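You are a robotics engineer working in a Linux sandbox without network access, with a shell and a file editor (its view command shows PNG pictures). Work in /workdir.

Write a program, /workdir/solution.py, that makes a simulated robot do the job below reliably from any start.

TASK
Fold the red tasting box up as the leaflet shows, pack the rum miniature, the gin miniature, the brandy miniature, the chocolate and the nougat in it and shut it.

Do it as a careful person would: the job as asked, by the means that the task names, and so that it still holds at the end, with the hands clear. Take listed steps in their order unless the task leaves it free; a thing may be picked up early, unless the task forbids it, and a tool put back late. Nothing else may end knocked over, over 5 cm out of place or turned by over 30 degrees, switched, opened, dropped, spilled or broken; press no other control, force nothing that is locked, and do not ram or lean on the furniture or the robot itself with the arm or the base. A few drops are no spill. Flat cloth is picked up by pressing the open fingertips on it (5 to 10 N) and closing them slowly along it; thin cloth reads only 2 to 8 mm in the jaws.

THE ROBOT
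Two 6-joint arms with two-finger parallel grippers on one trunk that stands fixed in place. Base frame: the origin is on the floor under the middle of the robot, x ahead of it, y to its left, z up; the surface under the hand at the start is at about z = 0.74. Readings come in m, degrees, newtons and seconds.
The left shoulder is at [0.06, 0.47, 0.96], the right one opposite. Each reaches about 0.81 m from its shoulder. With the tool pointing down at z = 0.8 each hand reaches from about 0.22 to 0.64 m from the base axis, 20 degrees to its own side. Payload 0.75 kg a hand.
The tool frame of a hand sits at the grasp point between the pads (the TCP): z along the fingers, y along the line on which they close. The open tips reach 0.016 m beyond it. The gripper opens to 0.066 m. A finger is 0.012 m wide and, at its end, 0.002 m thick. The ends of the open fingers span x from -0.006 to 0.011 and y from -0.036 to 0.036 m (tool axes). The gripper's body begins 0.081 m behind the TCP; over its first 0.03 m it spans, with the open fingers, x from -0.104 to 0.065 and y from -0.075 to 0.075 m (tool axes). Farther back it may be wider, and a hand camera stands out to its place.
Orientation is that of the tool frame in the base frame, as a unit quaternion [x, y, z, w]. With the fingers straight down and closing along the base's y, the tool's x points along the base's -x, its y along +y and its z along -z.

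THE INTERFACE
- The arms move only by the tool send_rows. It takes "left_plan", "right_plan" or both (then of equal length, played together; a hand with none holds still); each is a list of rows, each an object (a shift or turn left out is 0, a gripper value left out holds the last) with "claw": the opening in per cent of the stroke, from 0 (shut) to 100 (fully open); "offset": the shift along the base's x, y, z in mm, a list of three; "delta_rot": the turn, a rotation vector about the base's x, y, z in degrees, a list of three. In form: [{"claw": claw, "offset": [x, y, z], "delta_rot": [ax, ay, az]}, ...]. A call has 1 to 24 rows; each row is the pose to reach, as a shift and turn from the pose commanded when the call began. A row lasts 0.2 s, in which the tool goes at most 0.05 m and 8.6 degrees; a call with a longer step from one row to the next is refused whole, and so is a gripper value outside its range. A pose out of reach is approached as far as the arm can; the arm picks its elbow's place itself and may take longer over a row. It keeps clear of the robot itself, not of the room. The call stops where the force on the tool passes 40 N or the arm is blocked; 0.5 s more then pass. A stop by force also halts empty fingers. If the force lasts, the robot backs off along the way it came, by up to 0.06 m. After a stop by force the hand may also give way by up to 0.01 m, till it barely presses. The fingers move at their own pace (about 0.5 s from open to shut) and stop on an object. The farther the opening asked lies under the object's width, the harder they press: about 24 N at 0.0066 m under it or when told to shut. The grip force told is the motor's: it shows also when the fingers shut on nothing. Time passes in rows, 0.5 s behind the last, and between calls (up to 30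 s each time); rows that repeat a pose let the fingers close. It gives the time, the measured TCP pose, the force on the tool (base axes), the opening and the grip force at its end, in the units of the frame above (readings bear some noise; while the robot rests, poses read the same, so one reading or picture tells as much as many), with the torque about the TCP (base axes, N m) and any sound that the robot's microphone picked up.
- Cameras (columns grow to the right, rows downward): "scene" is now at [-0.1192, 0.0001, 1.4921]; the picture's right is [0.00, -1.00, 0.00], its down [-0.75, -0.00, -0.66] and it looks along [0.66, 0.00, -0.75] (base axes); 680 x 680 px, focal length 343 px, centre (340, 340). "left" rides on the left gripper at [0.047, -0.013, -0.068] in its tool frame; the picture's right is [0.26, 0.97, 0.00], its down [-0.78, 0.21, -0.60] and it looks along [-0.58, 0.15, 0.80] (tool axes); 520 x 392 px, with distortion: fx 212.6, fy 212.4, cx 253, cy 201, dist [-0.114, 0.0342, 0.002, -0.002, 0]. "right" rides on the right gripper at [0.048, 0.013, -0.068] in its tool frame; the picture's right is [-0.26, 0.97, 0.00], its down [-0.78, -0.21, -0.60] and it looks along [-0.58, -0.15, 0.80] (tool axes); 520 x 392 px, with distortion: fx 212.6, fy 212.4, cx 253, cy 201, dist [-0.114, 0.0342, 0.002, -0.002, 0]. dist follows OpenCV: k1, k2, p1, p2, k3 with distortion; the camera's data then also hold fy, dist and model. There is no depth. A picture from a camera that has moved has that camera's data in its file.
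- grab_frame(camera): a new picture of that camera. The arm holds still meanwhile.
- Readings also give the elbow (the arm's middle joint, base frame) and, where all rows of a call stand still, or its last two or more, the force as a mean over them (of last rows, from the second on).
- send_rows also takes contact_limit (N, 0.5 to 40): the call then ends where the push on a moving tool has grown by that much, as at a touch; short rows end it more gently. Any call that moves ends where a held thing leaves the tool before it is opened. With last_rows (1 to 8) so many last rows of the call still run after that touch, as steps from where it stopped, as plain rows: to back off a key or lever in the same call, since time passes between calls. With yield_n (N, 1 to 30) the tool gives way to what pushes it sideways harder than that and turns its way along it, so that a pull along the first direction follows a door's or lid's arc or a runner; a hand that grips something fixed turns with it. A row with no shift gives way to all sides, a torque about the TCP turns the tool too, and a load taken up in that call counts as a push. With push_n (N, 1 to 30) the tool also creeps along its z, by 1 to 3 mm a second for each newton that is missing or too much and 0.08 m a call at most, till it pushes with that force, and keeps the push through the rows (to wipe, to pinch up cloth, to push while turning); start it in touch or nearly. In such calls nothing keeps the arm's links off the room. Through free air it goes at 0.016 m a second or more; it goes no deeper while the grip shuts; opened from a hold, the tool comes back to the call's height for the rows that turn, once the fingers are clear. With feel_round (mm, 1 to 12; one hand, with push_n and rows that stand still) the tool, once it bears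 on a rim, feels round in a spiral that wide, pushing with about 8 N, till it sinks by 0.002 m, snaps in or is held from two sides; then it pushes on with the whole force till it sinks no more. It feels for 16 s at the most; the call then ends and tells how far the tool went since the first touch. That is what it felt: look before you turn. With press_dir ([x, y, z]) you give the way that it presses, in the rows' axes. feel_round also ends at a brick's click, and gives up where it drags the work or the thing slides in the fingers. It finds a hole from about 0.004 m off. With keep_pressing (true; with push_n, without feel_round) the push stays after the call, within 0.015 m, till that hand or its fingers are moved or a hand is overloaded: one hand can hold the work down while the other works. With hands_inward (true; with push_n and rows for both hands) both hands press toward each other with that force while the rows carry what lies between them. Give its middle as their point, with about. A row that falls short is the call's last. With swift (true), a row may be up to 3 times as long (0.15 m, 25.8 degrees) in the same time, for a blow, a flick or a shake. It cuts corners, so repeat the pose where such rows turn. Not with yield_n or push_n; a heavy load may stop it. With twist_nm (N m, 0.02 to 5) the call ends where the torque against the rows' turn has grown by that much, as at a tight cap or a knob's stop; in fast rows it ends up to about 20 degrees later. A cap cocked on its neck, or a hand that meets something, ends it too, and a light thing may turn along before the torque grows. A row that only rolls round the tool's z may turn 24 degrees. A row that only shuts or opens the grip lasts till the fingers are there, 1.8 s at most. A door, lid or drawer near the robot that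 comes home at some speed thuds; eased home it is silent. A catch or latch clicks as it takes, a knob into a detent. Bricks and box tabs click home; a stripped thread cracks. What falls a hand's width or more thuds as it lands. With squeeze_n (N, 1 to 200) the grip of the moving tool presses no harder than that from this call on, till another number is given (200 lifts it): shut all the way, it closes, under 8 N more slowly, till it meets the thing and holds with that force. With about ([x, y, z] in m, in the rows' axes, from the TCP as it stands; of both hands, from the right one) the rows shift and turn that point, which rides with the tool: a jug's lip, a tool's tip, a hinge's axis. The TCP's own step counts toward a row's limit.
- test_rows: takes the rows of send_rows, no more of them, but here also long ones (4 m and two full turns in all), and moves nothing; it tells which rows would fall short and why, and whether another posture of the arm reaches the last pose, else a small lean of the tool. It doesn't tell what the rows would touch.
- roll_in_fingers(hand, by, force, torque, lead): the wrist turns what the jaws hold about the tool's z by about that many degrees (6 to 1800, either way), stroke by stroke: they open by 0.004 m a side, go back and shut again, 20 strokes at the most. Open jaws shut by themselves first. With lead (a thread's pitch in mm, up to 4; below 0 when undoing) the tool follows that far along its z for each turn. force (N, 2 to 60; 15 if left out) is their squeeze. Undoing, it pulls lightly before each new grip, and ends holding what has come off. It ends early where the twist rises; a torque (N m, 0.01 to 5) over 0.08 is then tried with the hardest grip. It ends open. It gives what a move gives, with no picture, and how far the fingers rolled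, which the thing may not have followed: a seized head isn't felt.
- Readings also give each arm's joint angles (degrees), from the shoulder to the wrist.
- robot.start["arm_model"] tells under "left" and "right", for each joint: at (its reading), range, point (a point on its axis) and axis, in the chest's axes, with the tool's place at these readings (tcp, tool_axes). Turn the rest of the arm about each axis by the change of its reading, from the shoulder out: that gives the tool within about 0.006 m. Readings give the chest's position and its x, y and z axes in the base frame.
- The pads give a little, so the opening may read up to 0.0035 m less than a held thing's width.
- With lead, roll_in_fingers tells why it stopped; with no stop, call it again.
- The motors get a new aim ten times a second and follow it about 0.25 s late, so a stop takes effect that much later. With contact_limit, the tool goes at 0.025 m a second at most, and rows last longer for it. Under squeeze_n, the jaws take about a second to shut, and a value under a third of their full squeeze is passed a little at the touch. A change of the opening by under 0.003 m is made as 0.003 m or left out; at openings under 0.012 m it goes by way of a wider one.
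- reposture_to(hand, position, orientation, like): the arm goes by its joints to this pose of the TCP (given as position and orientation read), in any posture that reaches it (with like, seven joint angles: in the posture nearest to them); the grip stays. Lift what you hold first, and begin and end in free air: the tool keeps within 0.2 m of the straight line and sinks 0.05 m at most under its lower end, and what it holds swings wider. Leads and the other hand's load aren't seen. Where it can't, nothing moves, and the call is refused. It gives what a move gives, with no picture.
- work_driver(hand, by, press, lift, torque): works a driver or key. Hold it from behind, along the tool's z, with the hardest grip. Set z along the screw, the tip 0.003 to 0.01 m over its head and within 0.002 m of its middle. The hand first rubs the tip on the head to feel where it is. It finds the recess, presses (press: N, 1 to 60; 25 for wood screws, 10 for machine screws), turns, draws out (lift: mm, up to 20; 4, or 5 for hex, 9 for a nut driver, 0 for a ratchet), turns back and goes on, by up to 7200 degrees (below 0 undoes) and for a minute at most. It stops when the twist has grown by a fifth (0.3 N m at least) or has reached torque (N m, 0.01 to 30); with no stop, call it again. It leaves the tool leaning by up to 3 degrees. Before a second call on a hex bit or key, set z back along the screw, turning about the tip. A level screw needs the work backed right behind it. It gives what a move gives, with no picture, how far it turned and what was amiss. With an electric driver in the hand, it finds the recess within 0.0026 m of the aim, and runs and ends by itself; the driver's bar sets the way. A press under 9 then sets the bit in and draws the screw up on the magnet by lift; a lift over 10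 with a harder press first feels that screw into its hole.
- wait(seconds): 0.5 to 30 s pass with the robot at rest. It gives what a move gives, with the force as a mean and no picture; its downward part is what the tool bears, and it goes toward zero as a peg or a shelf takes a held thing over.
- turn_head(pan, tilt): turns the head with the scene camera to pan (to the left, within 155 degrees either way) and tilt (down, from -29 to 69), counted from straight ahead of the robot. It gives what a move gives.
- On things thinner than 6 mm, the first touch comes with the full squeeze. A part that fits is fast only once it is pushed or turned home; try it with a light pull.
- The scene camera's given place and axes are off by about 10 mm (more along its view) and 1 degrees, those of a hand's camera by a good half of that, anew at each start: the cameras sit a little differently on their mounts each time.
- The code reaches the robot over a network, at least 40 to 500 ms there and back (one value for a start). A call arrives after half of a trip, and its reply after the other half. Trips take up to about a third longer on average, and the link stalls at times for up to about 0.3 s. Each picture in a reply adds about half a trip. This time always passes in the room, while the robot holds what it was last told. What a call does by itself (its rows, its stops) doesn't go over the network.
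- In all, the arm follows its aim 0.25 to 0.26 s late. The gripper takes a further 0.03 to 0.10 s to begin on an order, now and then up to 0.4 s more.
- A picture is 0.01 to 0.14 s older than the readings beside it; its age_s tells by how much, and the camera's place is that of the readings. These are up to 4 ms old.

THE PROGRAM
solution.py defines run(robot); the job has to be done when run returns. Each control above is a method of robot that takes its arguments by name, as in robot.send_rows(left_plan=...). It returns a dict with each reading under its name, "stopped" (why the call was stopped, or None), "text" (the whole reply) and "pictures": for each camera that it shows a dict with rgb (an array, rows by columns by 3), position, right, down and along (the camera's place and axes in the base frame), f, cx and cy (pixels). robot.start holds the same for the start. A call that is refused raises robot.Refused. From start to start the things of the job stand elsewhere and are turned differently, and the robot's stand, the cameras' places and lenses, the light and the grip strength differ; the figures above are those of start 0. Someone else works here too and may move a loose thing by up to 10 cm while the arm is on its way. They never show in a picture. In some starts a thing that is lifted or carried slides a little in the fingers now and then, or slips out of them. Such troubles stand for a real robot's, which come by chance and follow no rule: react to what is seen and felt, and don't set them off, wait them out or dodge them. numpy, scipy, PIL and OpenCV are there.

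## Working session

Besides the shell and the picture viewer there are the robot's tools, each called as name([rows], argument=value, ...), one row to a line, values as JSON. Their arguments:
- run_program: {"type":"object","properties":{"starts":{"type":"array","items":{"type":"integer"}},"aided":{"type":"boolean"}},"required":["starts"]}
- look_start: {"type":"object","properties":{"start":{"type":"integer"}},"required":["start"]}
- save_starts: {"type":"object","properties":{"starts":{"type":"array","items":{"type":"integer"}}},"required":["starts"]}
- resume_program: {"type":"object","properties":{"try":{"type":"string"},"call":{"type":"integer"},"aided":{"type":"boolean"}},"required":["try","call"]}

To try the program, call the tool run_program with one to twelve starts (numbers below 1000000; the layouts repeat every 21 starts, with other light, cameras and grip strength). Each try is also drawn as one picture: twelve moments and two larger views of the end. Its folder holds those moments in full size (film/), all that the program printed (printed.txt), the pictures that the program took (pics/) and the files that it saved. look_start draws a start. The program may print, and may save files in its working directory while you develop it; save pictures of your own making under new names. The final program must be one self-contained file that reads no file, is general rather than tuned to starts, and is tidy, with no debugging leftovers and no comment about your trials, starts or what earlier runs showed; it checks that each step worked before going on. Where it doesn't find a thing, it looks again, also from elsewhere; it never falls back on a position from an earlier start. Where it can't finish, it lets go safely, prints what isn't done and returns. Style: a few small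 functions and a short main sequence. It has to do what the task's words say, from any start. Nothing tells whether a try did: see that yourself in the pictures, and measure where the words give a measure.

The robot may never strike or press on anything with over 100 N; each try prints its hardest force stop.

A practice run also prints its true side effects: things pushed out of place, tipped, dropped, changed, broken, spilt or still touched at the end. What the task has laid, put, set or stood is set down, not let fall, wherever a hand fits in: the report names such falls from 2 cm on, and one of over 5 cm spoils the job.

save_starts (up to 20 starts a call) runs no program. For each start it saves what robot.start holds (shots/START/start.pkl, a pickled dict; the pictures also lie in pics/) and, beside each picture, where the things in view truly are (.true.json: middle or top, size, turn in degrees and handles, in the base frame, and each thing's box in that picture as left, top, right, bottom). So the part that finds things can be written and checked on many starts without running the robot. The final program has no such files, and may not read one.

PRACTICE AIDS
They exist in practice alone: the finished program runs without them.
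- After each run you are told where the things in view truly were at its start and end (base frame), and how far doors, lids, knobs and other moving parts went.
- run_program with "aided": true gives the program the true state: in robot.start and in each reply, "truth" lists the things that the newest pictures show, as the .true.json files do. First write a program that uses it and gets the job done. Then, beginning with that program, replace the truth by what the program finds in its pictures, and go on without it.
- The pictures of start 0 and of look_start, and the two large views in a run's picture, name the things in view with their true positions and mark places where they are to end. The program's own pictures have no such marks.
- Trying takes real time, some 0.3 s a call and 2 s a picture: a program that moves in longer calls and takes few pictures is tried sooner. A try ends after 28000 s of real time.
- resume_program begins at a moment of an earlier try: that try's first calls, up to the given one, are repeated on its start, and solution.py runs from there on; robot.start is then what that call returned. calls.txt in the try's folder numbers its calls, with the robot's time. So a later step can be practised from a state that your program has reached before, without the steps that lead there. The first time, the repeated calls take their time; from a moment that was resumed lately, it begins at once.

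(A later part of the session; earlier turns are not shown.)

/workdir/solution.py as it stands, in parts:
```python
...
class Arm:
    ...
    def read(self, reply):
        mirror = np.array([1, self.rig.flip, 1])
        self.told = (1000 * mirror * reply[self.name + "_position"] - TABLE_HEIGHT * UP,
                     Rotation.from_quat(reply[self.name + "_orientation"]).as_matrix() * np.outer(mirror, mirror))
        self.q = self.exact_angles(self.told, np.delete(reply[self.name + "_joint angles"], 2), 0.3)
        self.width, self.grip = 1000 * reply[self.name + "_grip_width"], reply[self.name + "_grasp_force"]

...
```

```bash
cd /workdir && cat src/e_pack.py
```

```text
# ------------------------------------------------------------------------------------------------ packing
# A spot is (x, y, yaw, z) of an item's underside. A route gives the spots that it may end at, whether they are in the
# box's frame, the way in as (y, z) offsets from the spot, the grip's place along the item, and how far the jaws may roll.
Route = namedtuple("Route", "goals on_box way grip rolls", defaults=(0, (0,)))


def bottle_route(x):
    """Cap to the back: the foot touches the front wall and backs off, which leaves the flap its gap."""
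    return Route([(x, -14.5, 90, BOARD)], True, ((4.5, 57), (4.5, 5), (-9.5, 3), (-2.5, 3)))


def sweet_route(side):
    """Behind the caps and down along the back ear, with the fingers beside that ear's end."""
    return Route([(47.5 * side, 53.5, 90 - 90 * side, BOARD)], True, ((-8.5, 57), (-8.5, 24), (2.5, 22), (1.5, 4)), -24)


INTO_BOX = {"rum miniature": bottle_route(54), "gin miniature": bottle_route(-54), "brandy miniature": bottle_route(0),
            "chocolate": sweet_route(1), "nougat": sweet_route(-1)}
TO_OTHER_HAND = Route([(0, -14, 90, BOARD + 20)], True, ((0, 37),))


def axis_points(spot):
    return spot[:2] + np.outer([-30, 0, 30], [cosd(spot[2]), sind(spot[2])])


def survey(rig, names):
    """Looks for items with the scene camera, and for those it doesn't show well with the hands' cameras."""
    clear_view(rig, height=230)
    sure = dict.fromkeys(names, 0.7)
    for arm, x in ((None, 0), (rig.left, 450), (rig.right, 450), (rig.left, 350), (rig.right, 350), (None, 0)):
        if arm:
            arm.travel(Aim(np.array([x, 330 * arm.side, 280]), frame(leaning(-X, 30), x=-X), OPEN, on_box=False), 230)
        pic, _ = rig.look(arm)
        for name in names:
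            if sure[name] < 1:
                spot, merit = search_item(pic, ITEMS[name])
                if merit > sure[name]:
                    rig.spots[name], sure[name] = spot, merit
        clear_view(rig, height=230)
        if all(merit >= 1 for merit in sure.values()):
            return
    if min(sure.values()) == 0.7:
        raise Failed(f"the {min(sure, key=sure.get)} isn't to be seen")


def sight(rig, arm, name, spot):
    """Where a hand's camera shows an item that should be near a spot; in the box it may lie on another."""
    pic, _ = rig.look(arm)

    def match(spot):
        for slack, yaws, cell in ((32, np.arange(-32, 33, 4), 2), (5, np.arange(-4, 5), 1)):
            spot, score = match_item(pic, arm.table, ITEMS[name], spot, slack, yaws, cell, (arm.here()[:2], arm.width))
        return spot, score

    in_box = rig.angle("back") > 20 and near(spot, rig.box, 125, 360)
    spot, score = max((match(np.r_[spot[:3], z]) for z in ((BOARD, BOARD + 20) if in_box else (0,))), key=lambda m: m[1])
    if score < 0.7:
        raise Failed(f"the {name} isn't where it was")
    return spot


def holding(grasp, spot, offset=(0, 0), on_box=False):
    """The aim of a hand that has an item at a spot, or off it by (y, z)."""
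    return placed(grasp, lying(*np.add(spot, [0, offset[0], 0, offset[1]])))._replace(on_box=on_box)


def goal_in_room(rig, route, goal):
    origin, axes = lying(*rig.box[:3] * route.on_box)
    return np.r_[(origin + axes @ [*goal[:2], 0])[:2], goal[2] + rig.box[2] * route.on_box, goal[3]]


def plan_carry(arm, item, spot, route):
    """The grasp (in the item's frame), the item's spot and the goal that leave the arm room enough with the least lean."""
    def option(source, goal, flip, pitch, roll):
        grasp = tip_aim(np.array([item.middle + route.grip, 0, 6 + 22 * abs(sind(roll))]),
                        turn(roll * X) @ frame(leaning(X, pitch), x=flip * X), item.width + 22)
        room = min(arm.room(holding(grasp, source), holding(grasp, source, (0, 55))),
                   arm.room(*[holding(grasp, goal, offset, route.on_box) for offset in route.way]))
        return min(room, 15) + 0.01 * room - 0.3 * abs(pitch) - 0.5 * abs(roll), grasp, source, goal

    return max((option(spot + [0, 0, yaw, 0], goal, flip, pitch, roll) for yaw in item.symmetry for goal in route.goals
                for flip in (1, -1) for pitch in (0, -12, 12, -24, 24) for roll in route.rolls), key=lambda o: o[0])[1:]


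def check_held(arm, name):
    if abs(arm.width - ITEMS[name].width + 1) > 6:
        raise Failed(f"the {name} isn't in the fingers")


def lift(arm, name, grasp, spot):
    arm.settle(holding(grasp, spot, (0, 24)), 2)
    arm.settle(holding(grasp, spot))
    arm.work(*opened(arm.aim, 0, 6), squeeze_n=ITEMS[name].squeeze)
    check_held(arm, name)
    arm.go(shifted(arm.aim, 20 * UP), step=12)
    check_held(arm, name)


def take(rig, arm, name, route, height):
    """Lifts an item after a look from just above it; gives the grasp and the goal that go together."""
    for _ in range(3):
        grasp, planned, goal = plan_carry(arm, ITEMS[name], rig.spots[name], route)
        arm.travel(holding(grasp, planned, (0, 55)), height)
        rig.spots[name] = sight(rig, arm, name, planned)
        if near(rig.spots[name], planned, 12, 12):
            break
    lift(arm, name, grasp, rig.spots[name])
    return grasp._replace(opening=0), goal


def put(rig, arm, name, route, grasp, goal):
    """Brings a held item in along its route, lets go and looks where it lies."""
    check_held(arm, name)
    if route.on_box:
        rig.follow(arm, 40)
    for offset in route.way:
        arm.settle(holding(grasp, goal, offset, route.on_box))
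        check_held(arm, name)
    arm.work(holding(grasp, goal, (route.way[-1][0], -1.5), route.on_box), step=4)
    arm.work(*opened(arm.aim, ITEMS[name].width + 7))
    arm.work(shifted(arm.aim, 55 * UP), step=10, squeeze_n=200)
    arm.work(*opened(arm.aim, 60, 2))
    if route.on_box:
        rig.follow(slack=40)
    rig.spots[name] = sight(rig, arm, name, goal_in_room(rig, route, goal))


def carry(rig, arm, name, route):
    """Takes an item along a route, as low as the box allows, and anew where it ends amiss; false if that went wrong."""
    clearance = 28 if not route.on_box else 64 if arm is rig.right else 192 * sind(rig.angle("back")) + 48
    clear_view(rig, arm, 230)
    with suppress(Failed):
        grasp, goal = take(rig, arm, name, route, max(110, clearance + 50))
        arm.travel(holding(grasp, goal, route.way[0], route.on_box), grasp.place[2] + clearance, step=20)
        for mm in (4.5, 5.5, 8, 8):
            put(rig, arm, name, route, grasp, goal)
            if near(rig.spots[name], goal_in_room(rig, route, goal), mm, 10) and rig.spots[name][3] == goal[3]:
                return True
            lift(arm, name, grasp._replace(opening=ITEMS[name].width + 8), rig.spots[name])
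            arm.go(shifted(arm.aim, (route.way[0][1] - 20) * UP), step=12)
    set_down(arm)
    survey(rig, [name])
    return False


def set_down(arm):
    """Lowers what a hand still holds till it bears on something, and lets go."""
    if arm.grip > 3 and arm.width > 20 and arm.aim.opening < 10:
        with suppress(Halted):
            arm.work(shifted(arm.here(), (18 - arm.here().place[2]) * UP), step=5, contact_limit=5)
    arm.let_go()


def out_of_the_way(spot):
    return abs(spot[1]) > 412 and 305 < spot[0] < 585


def parking_spots(rig, name):
    """A free place beside the work, on the item's side, either way round."""
    spot = rig.spots[name]
    others = np.vstack([axis_points(s) for other, s in rig.spots.items() if other != name])
    board = np.vstack([RIMS[k][0] @ axes.T + origin for k, (origin, axes) in panel_poses(rig.box).items()])[:, :2]

    def merit(place):
        gaps = [np.linalg.norm(axis_points(place)[:, None] - points, axis=2).min() for points in (others, board)]
        return min(gaps[0] - 72, gaps[1] - 45, 0) - 0.02 * place[0] - 0.1 * abs(place[1])

    place = max((np.array([x, y * np.sign(spot[1]), 90, 0]) for x in range(325, 576, 10) for y in (425, 445)), key=merit)
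    return [place, place + [0, 0, 180, 0]]


def clear_table(rig):
    """Puts the items that lie where the box is to be folded to the sides of the table."""
    survey(rig, ITEMS)
    for _ in range(12):
        loose = [name for name, spot in rig.spots.items() if not out_of_the_way(spot)]
        if not loose:
            clear_view(rig)
            return rig.follow()
        name = max(loose, key=lambda name: abs(rig.spots[name][1]))
        arm = rig.left if rig.spots[name][1] > 0 else rig.right
        carry(rig, arm, name, Route(parking_spots(rig, name), False, ((0, 20),), 0, (0, -14, 14)))
    raise Failed("the items can't be moved out of the way")


def pack_item(rig, name):
    """Only the hand on the lid's side reaches the sweets' places; the other passes them on by way of the middle bottle."""
    sweet = ITEMS[name].solids is CARTON
    for _ in range(5):
        arm = rig.left if rig.spots[name][1] > (-50 if sweet else 50) else rig.right
        if sweet and arm is rig.right:
            carry(rig, arm, name, TO_OTHER_HAND)
        elif carry(rig, arm, name, INTO_BOX[name]):
            return
    raise Failed(f"the {name} won't go into the box")


def pack(rig):
    loose = [name for name in INTO_BOX if rig.spots[name][3] != BOARD]
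    survey(rig, loose)
    for name in loose:
        pack_item(rig, name)
    clear_view(rig, height=230)
    rig.follow()


# ------------------------------------------------------------------------------------------------ shutting
def on_lid(back, lid, lean, r, opening=OPEN, roll=30, off=1.5, push=3, inward=0):
    """One fingertip on the lid's outside; the other hangs beside the lid's near edge, over the wing there."""
    point, _, outward = lid_point(back, lid, r, off, -52)
    across, ahead = X * cosd(roll) + outward * sind(roll), leaning(-Y, lean)
    return tip_aim(point, frame(ahead - X * (ahead @ across) / across[0], y=across), opening, 1, inward * X - push * outward)


def on_far_wing(lid, x, push=0.0):
    return tip_aim(lid_point(90, lid, 105, -27, x)[0], frame(leaning(Y, 50), x=Y), force=-push * X)


def on_corner(lid, flap, r=20, gap=0.0, down=0.0, inward=0.0, tilt=None, opening=None):
    """One fingertip on the lid and the other on the flap, r from the crease between them."""
    edge, along, outward = lid_point(90, lid, 144.3, 0, 30)
    hang, ahead = along * cosd(flap) - outward * sind(flap), outward * cosd(flap) + along * sind(flap)
    top, low = edge - 22 * along + (1.5 + gap) * outward, edge + r * hang + (1.5 + gap) * ahead
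    across = unit(top - low) if tilt is None else Y * cosd(tilt) + UP * sind(tilt)
    return tip_aim(top, frame(np.cross(across, X), x=-X), opening or np.linalg.norm(top - low), 1, inward * Y - down * outward)


def behind_back(gap=0.0, push=0.0):
    return tip_aim(np.array([30, 83 + gap, 36]), frame(leaning(-Y, 25), x=-Y), 50, force=-push * Y)


def swing_lid_over(rig):
    """The right hand holds the box by the middle bottle while the left pushes the lid up and over."""
    back = rig.angle("back")
    hold_down(rig.right, (0, -25, BOARD + 20), frame(leaning(Y, 40), x=Y), 0, 10)
    lean = min(72, 110 - back)
    behind = on_lid(back, 0, lean, 150, roll=0, off=45, push=0)
    rig.left.travel(shifted(behind, [0, 30, 70]), 230)
    rig.left.go(behind)
    rig.left.settle(on_lid(back, 0, lean, 92, roll=0, off=12, push=0), 2)
    rig.left.work(*[on_lid(*pose, roll=0) for pose in ((back + 6, 0, lean, 94), (max(60, back + 9), 3, 64, 100), (75, 6, 52, 107),
                                                       (88, 10, 38, 113), (90, 22, 22, 116))], on_lid(90, 24, 10, 115), step=12)
    here = rig.right.here()
    rig.right.work(shifted(here, 4 * UP), shifted(here, [0, -40, 50]), shifted(here, [0, -120, 60]))


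def lid_under(rig, arm):
    """The lid's angle, from the place of the fingertip that bears on it."""
    here, (origin, axes) = arm.here(), lying(*rig.box[:3])
    _, y, z = (here.place + here.axes @ (TIP + Y * arm.width / 2) - origin) @ axes
    return np.degrees(np.arctan2(76.5 - y, z - 50))


def tuck_wings(rig):
    """Both wings are pressed inward together while the lid sinks till they are between the walls; true if it did."""
    left, right = rig.left, rig.right
    left.work(on_lid(90, 32, 10, 112), step=12)
    rig.expect({"back": 90, "lid": 33, "near wing": 88}, 3)
    rig.follow(slack=40)
    beside = on_far_wing(32, 122)
    right.travel(shifted(beside, -80 * beside.axes[:, 2]))
    right.settle(beside, 2)
    for lid, rows in ((32, 4), (40, 1), (48, 1), (56, 1)):
        rig.move({left: [on_lid(90, lid, 10, 112, 48, inward=2)] * rows, right: [on_far_wing(lid, 99, 2.5)]}, step=6)
    beside = on_far_wing(56, 122)
    rig.move({left: [on_lid(90, 56, 10, 112)] * 3, right: [beside, shifted(beside, -80 * beside.axes[:, 2])]})
    rig.expect({"back": 90, "lid": 56, "near wing": 90, "far wing": 87}, 3)
    rig.follow(slack=40)
    return lid_under(rig, left) > 49


def hand_lid_over(rig):
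    """The right hand takes the lid by its corner, and the left goes behind the back wall."""
    left, right = rig.left, rig.right
    ready = on_corner(56, 81, gap=6)
    right.travel(shifted(ready, -60 * ready.axes[:, 2]))
    right.settle(ready, 2)
    right.work(on_corner(58, 78, down=2), step=4)
    left.work(shifted(left.here(), [0, 30, 40]), shifted(left.here(), [0, 130, 50]))
    left.travel(shifted(behind_back(30), 80 * UP))
    left.go(behind_back(20))
    rig.follow(slack=40)
    left.settle(behind_back(4), 2)
    left.work(behind_back())


def tuck_flap(rig):
    """Bends the flap in behind the front wall and presses on the lid."""
    left, right = rig.left, rig.right
    right.work(on_corner(64, 81, down=2), step=6)
    rig.move({right: [on_corner(66, 117, down=2, inward=4)] * 4, left: [behind_back(push=4)]}, step=4)
    right.work(*[on_corner(lid, flap, 18, down=3, inward=4) for lid, flap in ((71, 117), (76, 113), (79, 106))], step=4)
    if lid_under(rig, right) < 76:
        return
    rig.move({right: [on_corner(80, 95, down=4, tilt=15, opening=35), on_corner(80, 95, down=4, tilt=0, opening=45)],
              left: [behind_back()]}, step=4)
    right.work(*[on_corner(lid, 90, down=f, tilt=0, opening=45) for lid, f in ((85, 5), (90, 6), (90, 11))], step=4)
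    rig.wait(3)


def press_lid_home(rig):
    """Tucks the flap in, anew while it lands on the front wall; gives the angle that the lid went to."""
    for _ in range(5):
        with suppress(Halted):
            tuck_flap(rig)
        angle = lid_under(rig, rig.right)
        if angle > 80:
            break
        rig.right.work(on_corner(62, 81, tilt=0, opening=45), on_corner(58, 70, gap=2), step=6)
        rig.follow(slack=40)
        rig.right.settle(on_corner(58, 78, down=2), 2)
        rig.left.settle(behind_back(3), 2)
    rig.left.work(behind_back(30), shifted(behind_back(120), 100 * UP))
    return angle


def find_lid(rig):
    """Looks whether the lid is down or how far it has sprung back."""
    pic, _ = rig.look()
    for back in (90, 48):
        rig.expect({"back": back, "lid": 50, "flap": 85, "near wing": 83, "far wing": 83}, 3)
        rig.expect({"lid": match_hinge([pic], rig.box, "lid", 100)}, 5)
        if rig.angle("lid") > 75:
            break
    rig.follow(slack=40)


def shut(rig):
    for _ in range(3):
        if rig.angle("lid") > 75:
            break
        pressed = 0
        with suppress(Failed):
            if rig.angle("lid") > 22:
                lift_lid(rig, (20, -15, BOARD + 20))
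            swing_lid_over(rig)
            if any(tuck_wings(rig) for _ in range(3)):
                hand_lid_over(rig)
                pressed = press_lid_home(rig)
        rig.right.let_go(45)
        rig.left.let_go()
        clear_view(rig, height=150 if pressed > 87 else 250)
        find_lid(rig)
        if pressed > 87 and rig.angle("back") + rig.angle("lid") > 172:
            return
    raise Failed("the lid won't shut with its wings and flap inside")


# ------------------------------------------------------------------------------------------------ the job
STEPS = (("look the blank over", calibrate), ("make room", clear_table), ("fold the sides up", fold_sides),
         ("fold the ears in", fold_ears), ("roll the front wall over", fold_front),
         ("crease the wings and the flap", crease_wings_and_flap), ("raise the back wall", raise_back),
         ("pack the box", pack), ("shut the box", shut))


def withdraw(rig):
    for arm in rig.arms:
        with suppress(Failed, rig.robot.Refused):
            set_down(arm)
    for arm in 2 * rig.arms:
        with suppress(Failed, rig.robot.Refused):
            arm.step_aside(230)


def attempt(rig, step):
    """Does a step, and if that fails, once more from where things then stand."""
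    try:
        step(rig)
    except (Failed, rig.robot.Refused):
        withdraw(rig)
        rig.follow()
        step(rig)


def run(robot):
    rig, todo = None, list(STEPS)
    try:
        rig = Rig(robot)
        while todo:
            attempt(rig, todo[0][1])
            todo.pop(0)
        print("The box is folded, packed and shut.")
    except (Failed, robot.Refused) as trouble:
        if rig:
            withdraw(rig)
        print(f"Stopped: {trouble}. Not done: {', '.join(job for job, _ in todo)}.")
```

```bash
cd /workdir && cat src/dev.py; cat sm.py
```

```text
# ================= DEV ONLY
import pickle, sys, glob, os, time, traceback
np.set_printoptions(precision=1, suppress=True, linewidth=220)
TN = {"left side":"near side","right side":"far side","left front ear":"near front ear","right front ear":"far front ear","left back ear":"near back ear","right back ear":"far back ear","front wall":"front","wall top":"rim","inner wall":"inner","back wall":"back","lid":"lid","lid flap":"flap","left lid wing":"near wing","right lid wing":"far wing"}
SHORT = {n: "".join(w[0] for w in n.split()) if " " in n else n[:2] for n in BOX_STATE[3:]}
class D: T = [0, 0]; n = 0; truth = {}; fresh = set(); log = []; shots = 0; f = None; resume = None; stop_after = None; rig = None; t0 = time.time()
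def note(*a):
    if D.f is None: D.f = open("trace.txt", "w")
    print(*a, file=D.f, flush=True)
def absorb(rig, reply):
    if "truth" not in reply: return
    D.fresh = set()
    for t in reply["truth"]:
        n = t["name"].replace("red tasting ", "").replace("box ", ""); n = TN.get(n, n)
        if rig.flip < 0 and n in SHORT: n = n.replace("near", "N").replace("far", "near").replace("N", "far")
        D.truth[n] = t; D.fresh.add(n)
def true_spot(rig, n):
    t = D.truth.get(n)
    if not t: return np.full(4, np.nan)
    yaw = t["yaw"] + (90 if "mini" in n else 0)
    if rig.flip < 0: yaw = 180 - yaw if n == "box" else -yaw
    return np.array([t["centre"][0]*1000, t["centre"][1]*1000*rig.flip, wrapped(yaw), t["centre"][2]*1000 - 740])
def true_angles():
    return " ".join(f"{SHORT[n]}{t['now']:.0f}" for n in SHORT if n in D.fresh for t in [D.truth[n]] if abs(t["now"]) > 0.5)
def callers():
    f, out = sys._getframe(2), []
    while f:
        n = f.f_code.co_name
        if n not in ("move", "_call", "<genexpr>", "<listcomp>", "run", "_run", "look", "_look", "_follow", "<module>", "<lambda>", "_sight", "go_on") and f.f_globals is globals(): out.append(n)
        f = f.f_back
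    return "<".join(out[:3])
_call0 = Rig.call
def _call(self, control, **k):
    t = time.time(); reply = _call0(self, control, **k); D.T[control == 'grab_frame'] += time.time() - t; D.n += 1; absorb(self, reply)
    if control == "grab_frame": return reply
    o, R = lying(*self.box[:3]); s = ""
    for arm in self.arms:
        if arm.name + "_plan" in k or (control == "wait" and np.any(arm.aim.load)):
            h = arm.here(); F = np.array(reply[arm.name + "_wrist_force"]) * [1, self.flip, 1]
            s += f" {'LR'[arm is self.right]}{np.round((h.place + h.axes @ TIP - o) @ R).astype(int)} e{np.round((h.place - arm.aim.place) @ R).astype(int)} F{np.round(F @ R).astype(int)} w{arm.width:.1f} g{arm.grip:.0f}"
    odd = [l[:130] for l in reply["text"].split("\n") if "out of reach" in l or "heard" in l or "stopped in" in l]
    b = true_spot(self, "box")
    note(D.n, callers(), re.sub(r"\[ +", "[", re.sub(" +", " ", s)), "|", true_angles(), f"| {b[0]:.0f} {b[1]:.0f} {b[2]:.0f}", D.truth.get("box", {}).get("tilt") or "", *(["!!"] + odd if odd else []))
    D.log.append((D.n, callers(), {k_: v for k_, v in reply.items() if k_ != "pictures"}, self.x.copy(), {a.name: (tuple(a.aim), a.sent) for a in self.arms}))
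    return reply
Rig.call = _call
_fit0 = Rig.fit
def _fit(self, views, reaches, arm=None):
    shares = _fit0(self, views, reaches, arm)
    for k, (pic, eye) in enumerate(views): _show(self, pic, eye, arm, k, shares[k])
    return shares
def _show(self, pic, eye, arm, k, share):
    e = eye(self.x); pts, tan = box_edges(self.box, e); u = project(pic, pts); al = project(pic, pts + 0.1*tan) - u
    nrm = al[:, ::-1] * [-1, 1] / np.linalg.norm(al, axis=1)[:, None]; vis = visible_edges(pic, self.box, e, u, nrm)
    off = np.where(vis, find_edges(redness(pic.rgb, 7 if arm else 3), u, nrm, 4, 18), np.nan); ok = np.abs(off) < 1
    im = np.ascontiguousarray(np.uint8(pic.rgb[:, :, ::-1]))
    if not arm:
        c = np.clip(np.nanmean(u, 0).astype(int), 135, 540); im = cv2.resize(im[c[1]-98:c[1]+98, c[0]-130:c[0]+130], None, fx=2, fy=2, interpolation=cv2.INTER_CUBIC); u = (u - c + [130.5, 98.5])*2 - 0.5
    for a, o, v in zip(u, ok, vis):
        if v and np.isfinite(a[0]) and abs(a).max() < 2000: cv2.circle(im, tuple((a*16).astype(int).tolist()), 10, (0,255,0) if o else (255,128,0), -1, cv2.LINE_AA, 4)
    cv2.imwrite(f"{D.n:04d}_{'LR'[arm is self.right] if arm else 's'}{k or ''}.jpg", im if not arm else im[::-1, ::-1])
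    b = true_spot(self, "box")
    errs = " ".join(f"{SHORT[n]}{self.angle(n):.0f}" + (f"/{D.truth[n]['now']:.0f}" if n in D.fresh else "") for n in SHORT if abs(self.angle(n)) > 1 or n in D.fresh and abs(D.truth[n]["now"]) > 1)
    note(D.n, "FIT", "LR"[arm is self.right] if arm else "s", f"{ok.sum()}/{np.isfinite(off).sum()}", f"{share:.2f}", "box", self.box[:3], "err", self.box[:3] - b[:3], errs, self.x[arm.part] if arm else self.x[-6:])
Rig.fit = _fit
_sight0 = sight
def sight(rig, arm, name, spot):
    try: s = _sight0(rig, arm, name, spot)
    except Failed: note(D.n, "SIGHT none", name, spot, "true", true_spot(rig, name)); raise
    note(D.n, "SIGHT", name, s, "moved", s[:3] - spot[:3], "err", (s - true_spot(rig, name))[:3], f"score {D.score:.2f} tilt", D.truth.get(name, {}).get("tilt"))
    return s
_mi = match_item
def match_item(*a):
    r = _mi(*a); D.score = r[1]; return r
_survey0 = survey
def survey(rig, names):
    _survey0(rig, names)
    note(D.n, "SURVEY", *[f"{n[:4]} {rig.spots[n][:3]} err {(rig.spots[n] - true_spot(rig, n))[:2]}" for n in names])
_Fi = Failed.__init__
def _fi(self, *a):
    _Fi(self, *a)
    if "too short" not in str(a) or "room" not in callers(): note(D.n, "FAILED", callers(), *a)
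Failed.__init__ = _fi
D.faults = []
def inject(name, nth=1):
    """raise Halted after the nth return of a function"""
    f, count = globals()[name], [0]
    def g(*a, **k):
        r = f(*a, **k); count[0] += 1
        if count[0] == nth: raise Halted("INJECTED after " + name)
        return r
    globals()[name] = g
def weak(nth):
    f, count = press_tabs, [0]
    def g(rig, arm, presser, newtons):
        count[0] += 1
        if count[0] <= nth: raise Halted("INJECTED no press")
        return f(rig, arm, presser, newtons)
    globals()["press_tabs"] = g
def high(by=20):
    f, count = tuck_flap, [0]
    def g(rig):
        count[0] += 1
        if count[0] == 1: rig.right.sent = (rig.right.sent[0] - [0, 0, by], rig.right.sent[1])
        return f(rig)
    globals()["tuck_flap"] = g
def stuck():
    f, count = press_lid_home, [0]
    def g(rig):
        count[0] += 1
        if count[0] > 1: return f(rig)
        rig.right.work(on_corner(66, 100, down=2), on_corner(80, 106, down=2), step=6); rig.wait(5)
        rig.right.work(on_corner(62, 81), on_corner(60, 70, gap=2), step=6)
        rig.left.work(behind_back(30), shifted(behind_back(120), 100 * UP))
        return 0
    globals()["press_lid_home"] = g
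def checkpoint(rig, k):
    arms = [{n: tuple(v) if n == "aim" else v for n, v in a.__dict__.items() if n != "rig"} for a in rig.arms]
    pickle.dump(({n: v for n, v in rig.__dict__.items() if n not in ("robot", "arms", "left", "right")}, arms, D.n, D.truth), open(f"ck{k}.pkl", "wb"))
def restore(robot, path):
    d, arms, D.n, D.truth = pickle.load(open(path, "rb")); rig = Rig.__new__(Rig); rig.__dict__.update(d); rig.robot = robot; rig.arms = []
    for a in arms:
        arm = Arm.__new__(Arm); arm.__dict__.update(a); arm.rig = rig; arm.aim = Aim(*arm.aim); rig.arms.append(arm)
    rig.left, rig.right = rig.arms[::rig.flip]
    return rig
def _run(robot):
    k0, marks = 0, []
    if D.resume:
        here = np.array(robot.start["left_position"] + robot.start["right_position"]); k0 = D.resume[1]
        def gap(p):
            d, arms = pickle.load(open(p, "rb"))[:2]
            return np.abs(np.concatenate([(a["told"][0]*[1, d["flip"], 1] + [0, 0, 740])/1000 for a in arms]) - here).sum()
        rig = restore(robot, min([p for r in D.resume[0] for p in glob.glob(f"/workdir/runs/{r:03d}_*/ck{k0}.pkl")], key=gap))
    else: rig = Rig(robot)
    absorb(rig, robot.start)
    if D.faults:
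        fault = D.faults[int(1e4 * abs(robot.start["left_position"][0] + robot.start["right_position"][1] * 3)) % len(D.faults)]; print(fault); exec(fault)
    try:
        for k, (job, step) in list(enumerate(STEPS))[k0:]:
            checkpoint(rig, k); note("=====", k, job, "call", D.n, "flip", rig.flip); marks.append(f"{k}@{D.n}")
            if D.stop_after is not None and k > D.stop_after: break
            attempt(rig, step)
        else: print("DONE")
    except (Failed, robot.Refused) as e: print("FAILED", job, D.n, str(e)[:110]); note("ENDED", e)
    except Exception: print(traceback.format_exc()[-600:])
    print(*marks, true_angles(), f"real {time.time() - D.t0:.0f}s (moves {D.T[0]:.0f} pics {D.T[1]:.0f})")
    pickle.dump(D.log, open("log.pkl", "wb"))
run = _run
"""python3 sm.py RUN : per start, the stage lengths, failures, retries."""
import sys,glob,re,collections
for f in sorted(glob.glob(f'runs/{int(sys.argv[1]):03d}_*/trace.txt')):
    L=open(f).read().split('\n'); print('##',f.split('/')[1],open(f.replace('trace','printed')).read().strip().replace('\n',' ')[-210:])
    k=0; cnt=collections.Counter(); last=None; seq=[]
    for l in L:
        w=l.split()
        if not w: continue
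        if w[0]=='=====': seq.append(f'\n   [{w[1]}]'); last=None; continue
        if len(w)>1 and w[1]=='FAILED': seq.append(f'!{w[0]}:{w[2].split("<")[0]}:'+re.sub(r'stopped in row \d+ |\(the read.*|the force on the tool passed its limit at|; the comm.*','',' '.join(w[3:]))[:48]); continue
        if 'out of reach' in l and last!='oor': seq.append(f'OOR{w[0]}({re.search(r"(left|right) hand out",l)[1][0]})'); last='oor'; continue
        if 'heard' in l: seq.append(f'<{w[0]} '+re.search('heard: ([a-z, ]*)',l)[1]+'>')
        if len(w)>1 and w[1]=='SIGHT' and w[2]=='none': seq.append(f'nosight{w[0]}')
        if len(w)>1:
            for key,ch in (('prise','p'),('overbend','O'),('fold_ear<','e'),('raise_front','rf'),('roll_over','ro'),('latch','L'),('take','t'),('put','u'),('swing','sw'),('tuck_w','tw'),('tuck_f','tf'),('bring','b')):
                if key in w[1] or (key=='fold_ear<' and w[1].endswith('fold_ear')):
                    if ch=='b' and not w[1].startswith('bring') : break
                    if last!=ch and 'out of reach' not in l: seq.append(ch); last=ch
                    break
            else:
                if w[1]=='FIT' and last in('p','O','b'): last=None
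    print(' '.join(seq).replace('\n    [0] ','').replace('\n   ',''))
```

```bash
cd /workdir && ./mk final && awk 'length>125{print FILENAME": "FNR": "length}' src/[a-e]_*.py; python3 - <<'E'
import ast,collections,re
src=open('solution.py').read()
t=ast.parse(src)
names=[n.name for n in ast.walk(t) if isinstance(n,(ast.FunctionDef,ast.ClassDef))]+[x.id for n in t.body if isinstance(n,ast.Assign) for tt in n.targets for x in ast.walk(tt) if isinstance(x,ast.Name)]
for n in names:
    if len(re.findall(r'\b'+n+r'\b',src))<2: print('unused',n)
for f in ast.walk(t):
    if isinstance(f,ast.FunctionDef):
        used={x.id for x in ast.walk(f) if isinstance(x,ast.Name) and isinstance(x.ctx,ast.Load)}
        for a in f.args.args:
            if a.arg not in used and a.arg!='self': print('unused arg',f.name,a.arg)
        for x in ast.walk(f):
            if isinstance(x,ast.Name) and isinstance(x.ctx,ast.Store) and x.id not in used and x.id!='_': print('unused var',f.name,x.id)
print(sorted([(f.end_lineno-f.lineno+1,f.name) for f in ast.walk(t) if isinstance(f,ast.FunctionDef)])[-8:])
E
python3 -m pyflakes solution.py 2>/dev/null | head
```

```text
src/a_base.py: 216: 131
src/b_see.py: 61: 126
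src/b_see.py: 168: 126
src/b_see.py: 211: 131
src/b_see.py: 270: 129
src/c_rig.py: 241: 132
src/d_fold.py: 45: 126
src/d_fold.py: 122: 127
src/d_fold.py: 217: 128
src/d_fold.py: 239: 127
src/d_fold.py: 292: 128
src/d_fold.py: 307: 126
src/d_fold.py: 311: 130
src/e_pack.py: 227: 127
src/e_pack.py: 243: 130
src/e_pack.py: 244: 128
[(18, 'survey'), (19, 'fold_ear'), (19, 'shut'), (22, 'fold_up'), (23, 'find_mount'), (24, 'lift_lid'), (26, 'blank_panels'), (27, 'move')]
```

```bash
cd /workdir && awk 'length>120{print FILENAME":"FNR":"length": "$0}' src/[a-e]_*.py
```

```text
src/a_base.py:102:122:     postures = np.degrees([[-side * np.arctan2(s * rest[1, 2], s * rest[0, 2]), s * np.arccos(np.clip(rest[2, 2], -1, 1)),
src/a_base.py:216:131:          **{sweet: Item((colour,), CARTON, 36, 0, (0, 180), 6) for sweet, colour in (("chocolate", "black"), ("nougat", "cream"))}}
src/b_see.py:61:126:         slopes = np.nan_to_num([((project(pic, model(x + e)[0][ok]) - at[ok]) * normal[ok]).sum(1) / e.sum() for e in probes])
src/b_see.py:145:123:         return np.hstack([np.where(visible_edges(pic, x[:n], eye(x), *edges), find_edges(field, *edges, reach, 18), np.nan)
src/b_see.py:168:126:             cells = (self.eye + rays * (self.corner[2] - self.eye[2]) / np.minimum(rays[:, 2:], -1) - self.corner) / self.cell
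src/b_see.py:211:131: COLOURS = {"table": (-0.15, -0.15, -0.15), "red": (0.13, -0.75, -0.83), "amber": (-0.2, -0.8, -1.38), "gold": (0.05, -0.15, -0.75),
src/b_see.py:238:121:     """Weights that reward each part's colour within that part, punish it in a band around it, and reward its outline."""
src/b_see.py:255:125:     edges = edge_directions(np.log(plan.rgb + 15), 0.25) * cv2.erode(np.float32(plan.rgb.any(2)), np.ones((5, 5)))[..., None]
src/b_see.py:270:129:     mask = cv2.fillConvexPoly(np.zeros_like(top), cv2.convexHull(cv2.findNonZero(np.uint8(areas[labels] >= areas.max() / 6))), 1)
src/b_see.py:275:124:     """An item's best place on the table, and how sure that is (1 is enough); black is less sure, for the robot is black."""
src/c_rig.py:7:123: # An arm's errors are its joints' offsets, its shoulder's shift and its camera's tilt: how large, and how much a move adds.
src/c_rig.py:23:121:     return Aim(origin + axes @ aim.place, axes @ aim.axes, aim.opening, (aim.load.reshape(2, 3) @ axes.T).ravel(), False)
src/c_rig.py:166:125:         if np.linalg.norm((aim.place - self.aim.place)[:2]) < 30 and np.linalg.norm(rotvec(aim.axes @ self.aim.axes.T)) < 50:
src/c_rig.py:241:132:             reply = self.call("send_rows", **{arm.name + "_plan": arm.message(rows[:24]) for arm, rows in plans.items()}, **options)
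src/c_rig.py:244:121:                 plans = {arm: plans[arm][done:] if arm in plans else [(*arm.sent, arm.aim.opening)] for arm in self.arms}
src/d_fold.py:16:123:         aims = [tip_aim(point, axes @ hand, force=force)._replace(on_box=False) for point, (_, axes) in zip(points, poses)]
src/d_fold.py:24:125:     """Paths that drag the box by a move, or by half of it, for the hands that have room: far apart, so as to turn it too."""
src/d_fold.py:28:122:                 for share in (1, 0.5) for span in spans), key=lambda ways: sum(min(room, 5) for room, _ in ways.values()))
src/d_fold.py:44:125:                 rig.move({arm: [shifted(path[0], 4 * UP), shifted(path[0], 3 * UP), path[0]] for arm, path in paths.items()})
src/d_fold.py:45:126:                 rig.move({arm: path + path[-1:] * 2 for arm, path in paths.items()}, step=12, push_n=11, press_dir=[0, 0, -1])
src/d_fold.py:55:121:                    -np.sign(axes[:, 1] @ crease.out), -press * UP - shove * crease.out, twist * np.cross(crease.out, UP))
src/d_fold.py:122:127:             overbend(rig, arm, crease, rig.angle(name), seconds, peak) if bending else prise(rig, arm, crease, rig.angle(name))
src/d_fold.py:149:121:     """Grips an ear that stands at about start and swings it in, well past square; false if it wasn't held throughout."""
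src/d_fold.py:171:123:     for arm, holder, end, word, along in ((rig.right, rig.left, -1, "front", 200), (rig.left, rig.right, 1, "back", -150)):
src/d_fold.py:217:128:     for upper, lower, force in (((14, 66), (-12, 34), (4, -3)), ((28, 54), (-10, 33), (2, -7)), ((28, 38), (-9, 28), (-2, -7))):
src/d_fold.py:225:122:     return tip_aim(np.array([-72, -72, 54 + rise]), frame(leaning(X - 0.2 * Y, 11), x=Y), force=newtons * (0.06 * Y - UP))
src/d_fold.py:239:127:     rig.expect({"front": 90, "rim": 55, "inner": 122, **{name: 89 for name in BOX_STATE if name.endswith(("side", "ear"))}}, 2)
src/d_fold.py:292:128:     for name, along, station in (("far wing", 10, (360, 15, 30)), ("flap", 0, (365, 10, 35)), ("near wing", 10, (442, 15, 16))):
src/d_fold.py:307:126:     return tip_aim(point + 25 * up + rise * behind, frame(-behind, y=flip * np.cross(along, up)), opening, force=pull * along)
src/d_fold.py:311:130:     """Lifts the lid by its near wing, taut so that the back wall's crease takes the whole bend; a bent lid is laid flat first."""
src/e_pack.py:5:122: # box's frame, the way in as (y, z) offsets from the spot, the grip's place along the item, and how far the jaws may roll.
src/e_pack.py:58:121:     spot, score = max((match(np.r_[spot[:3], z]) for z in ((BOARD, BOARD + 20) if in_box else (0,))), key=lambda m: m[1])
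src/e_pack.py:75:123:     """The grasp (in the item's frame), the item's spot and the goal that leave the arm room enough with the least lean."""
src/e_pack.py:170:121:     place = max((np.array([x, y * np.sign(spot[1]), 90, 0]) for x in range(325, 576, 10) for y in (425, 445)), key=merit)
src/e_pack.py:189:123:     """Only the hand on the lid's side reaches the sweets' places; the other passes them on by way of the middle bottle."""
src/e_pack.py:214:125:     return tip_aim(point, frame(ahead - X * (ahead @ across) / across[0], y=across), opening, 1, inward * X - push * outward)
src/e_pack.py:227:127:     return tip_aim(top, frame(np.cross(across, X), x=-X), opening or np.linalg.norm(top - low), 1, inward * Y - down * outward)
src/e_pack.py:243:130:     rig.left.work(*[on_lid(*pose, roll=0) for pose in ((back + 6, 0, lean, 94), (max(60, back + 9), 3, 64, 100), (75, 6, 52, 107),
src/e_pack.py:244:128:                                                        (88, 10, 38, 113), (90, 22, 22, 116))], on_lid(90, 24, 10, 115), step=12)
```

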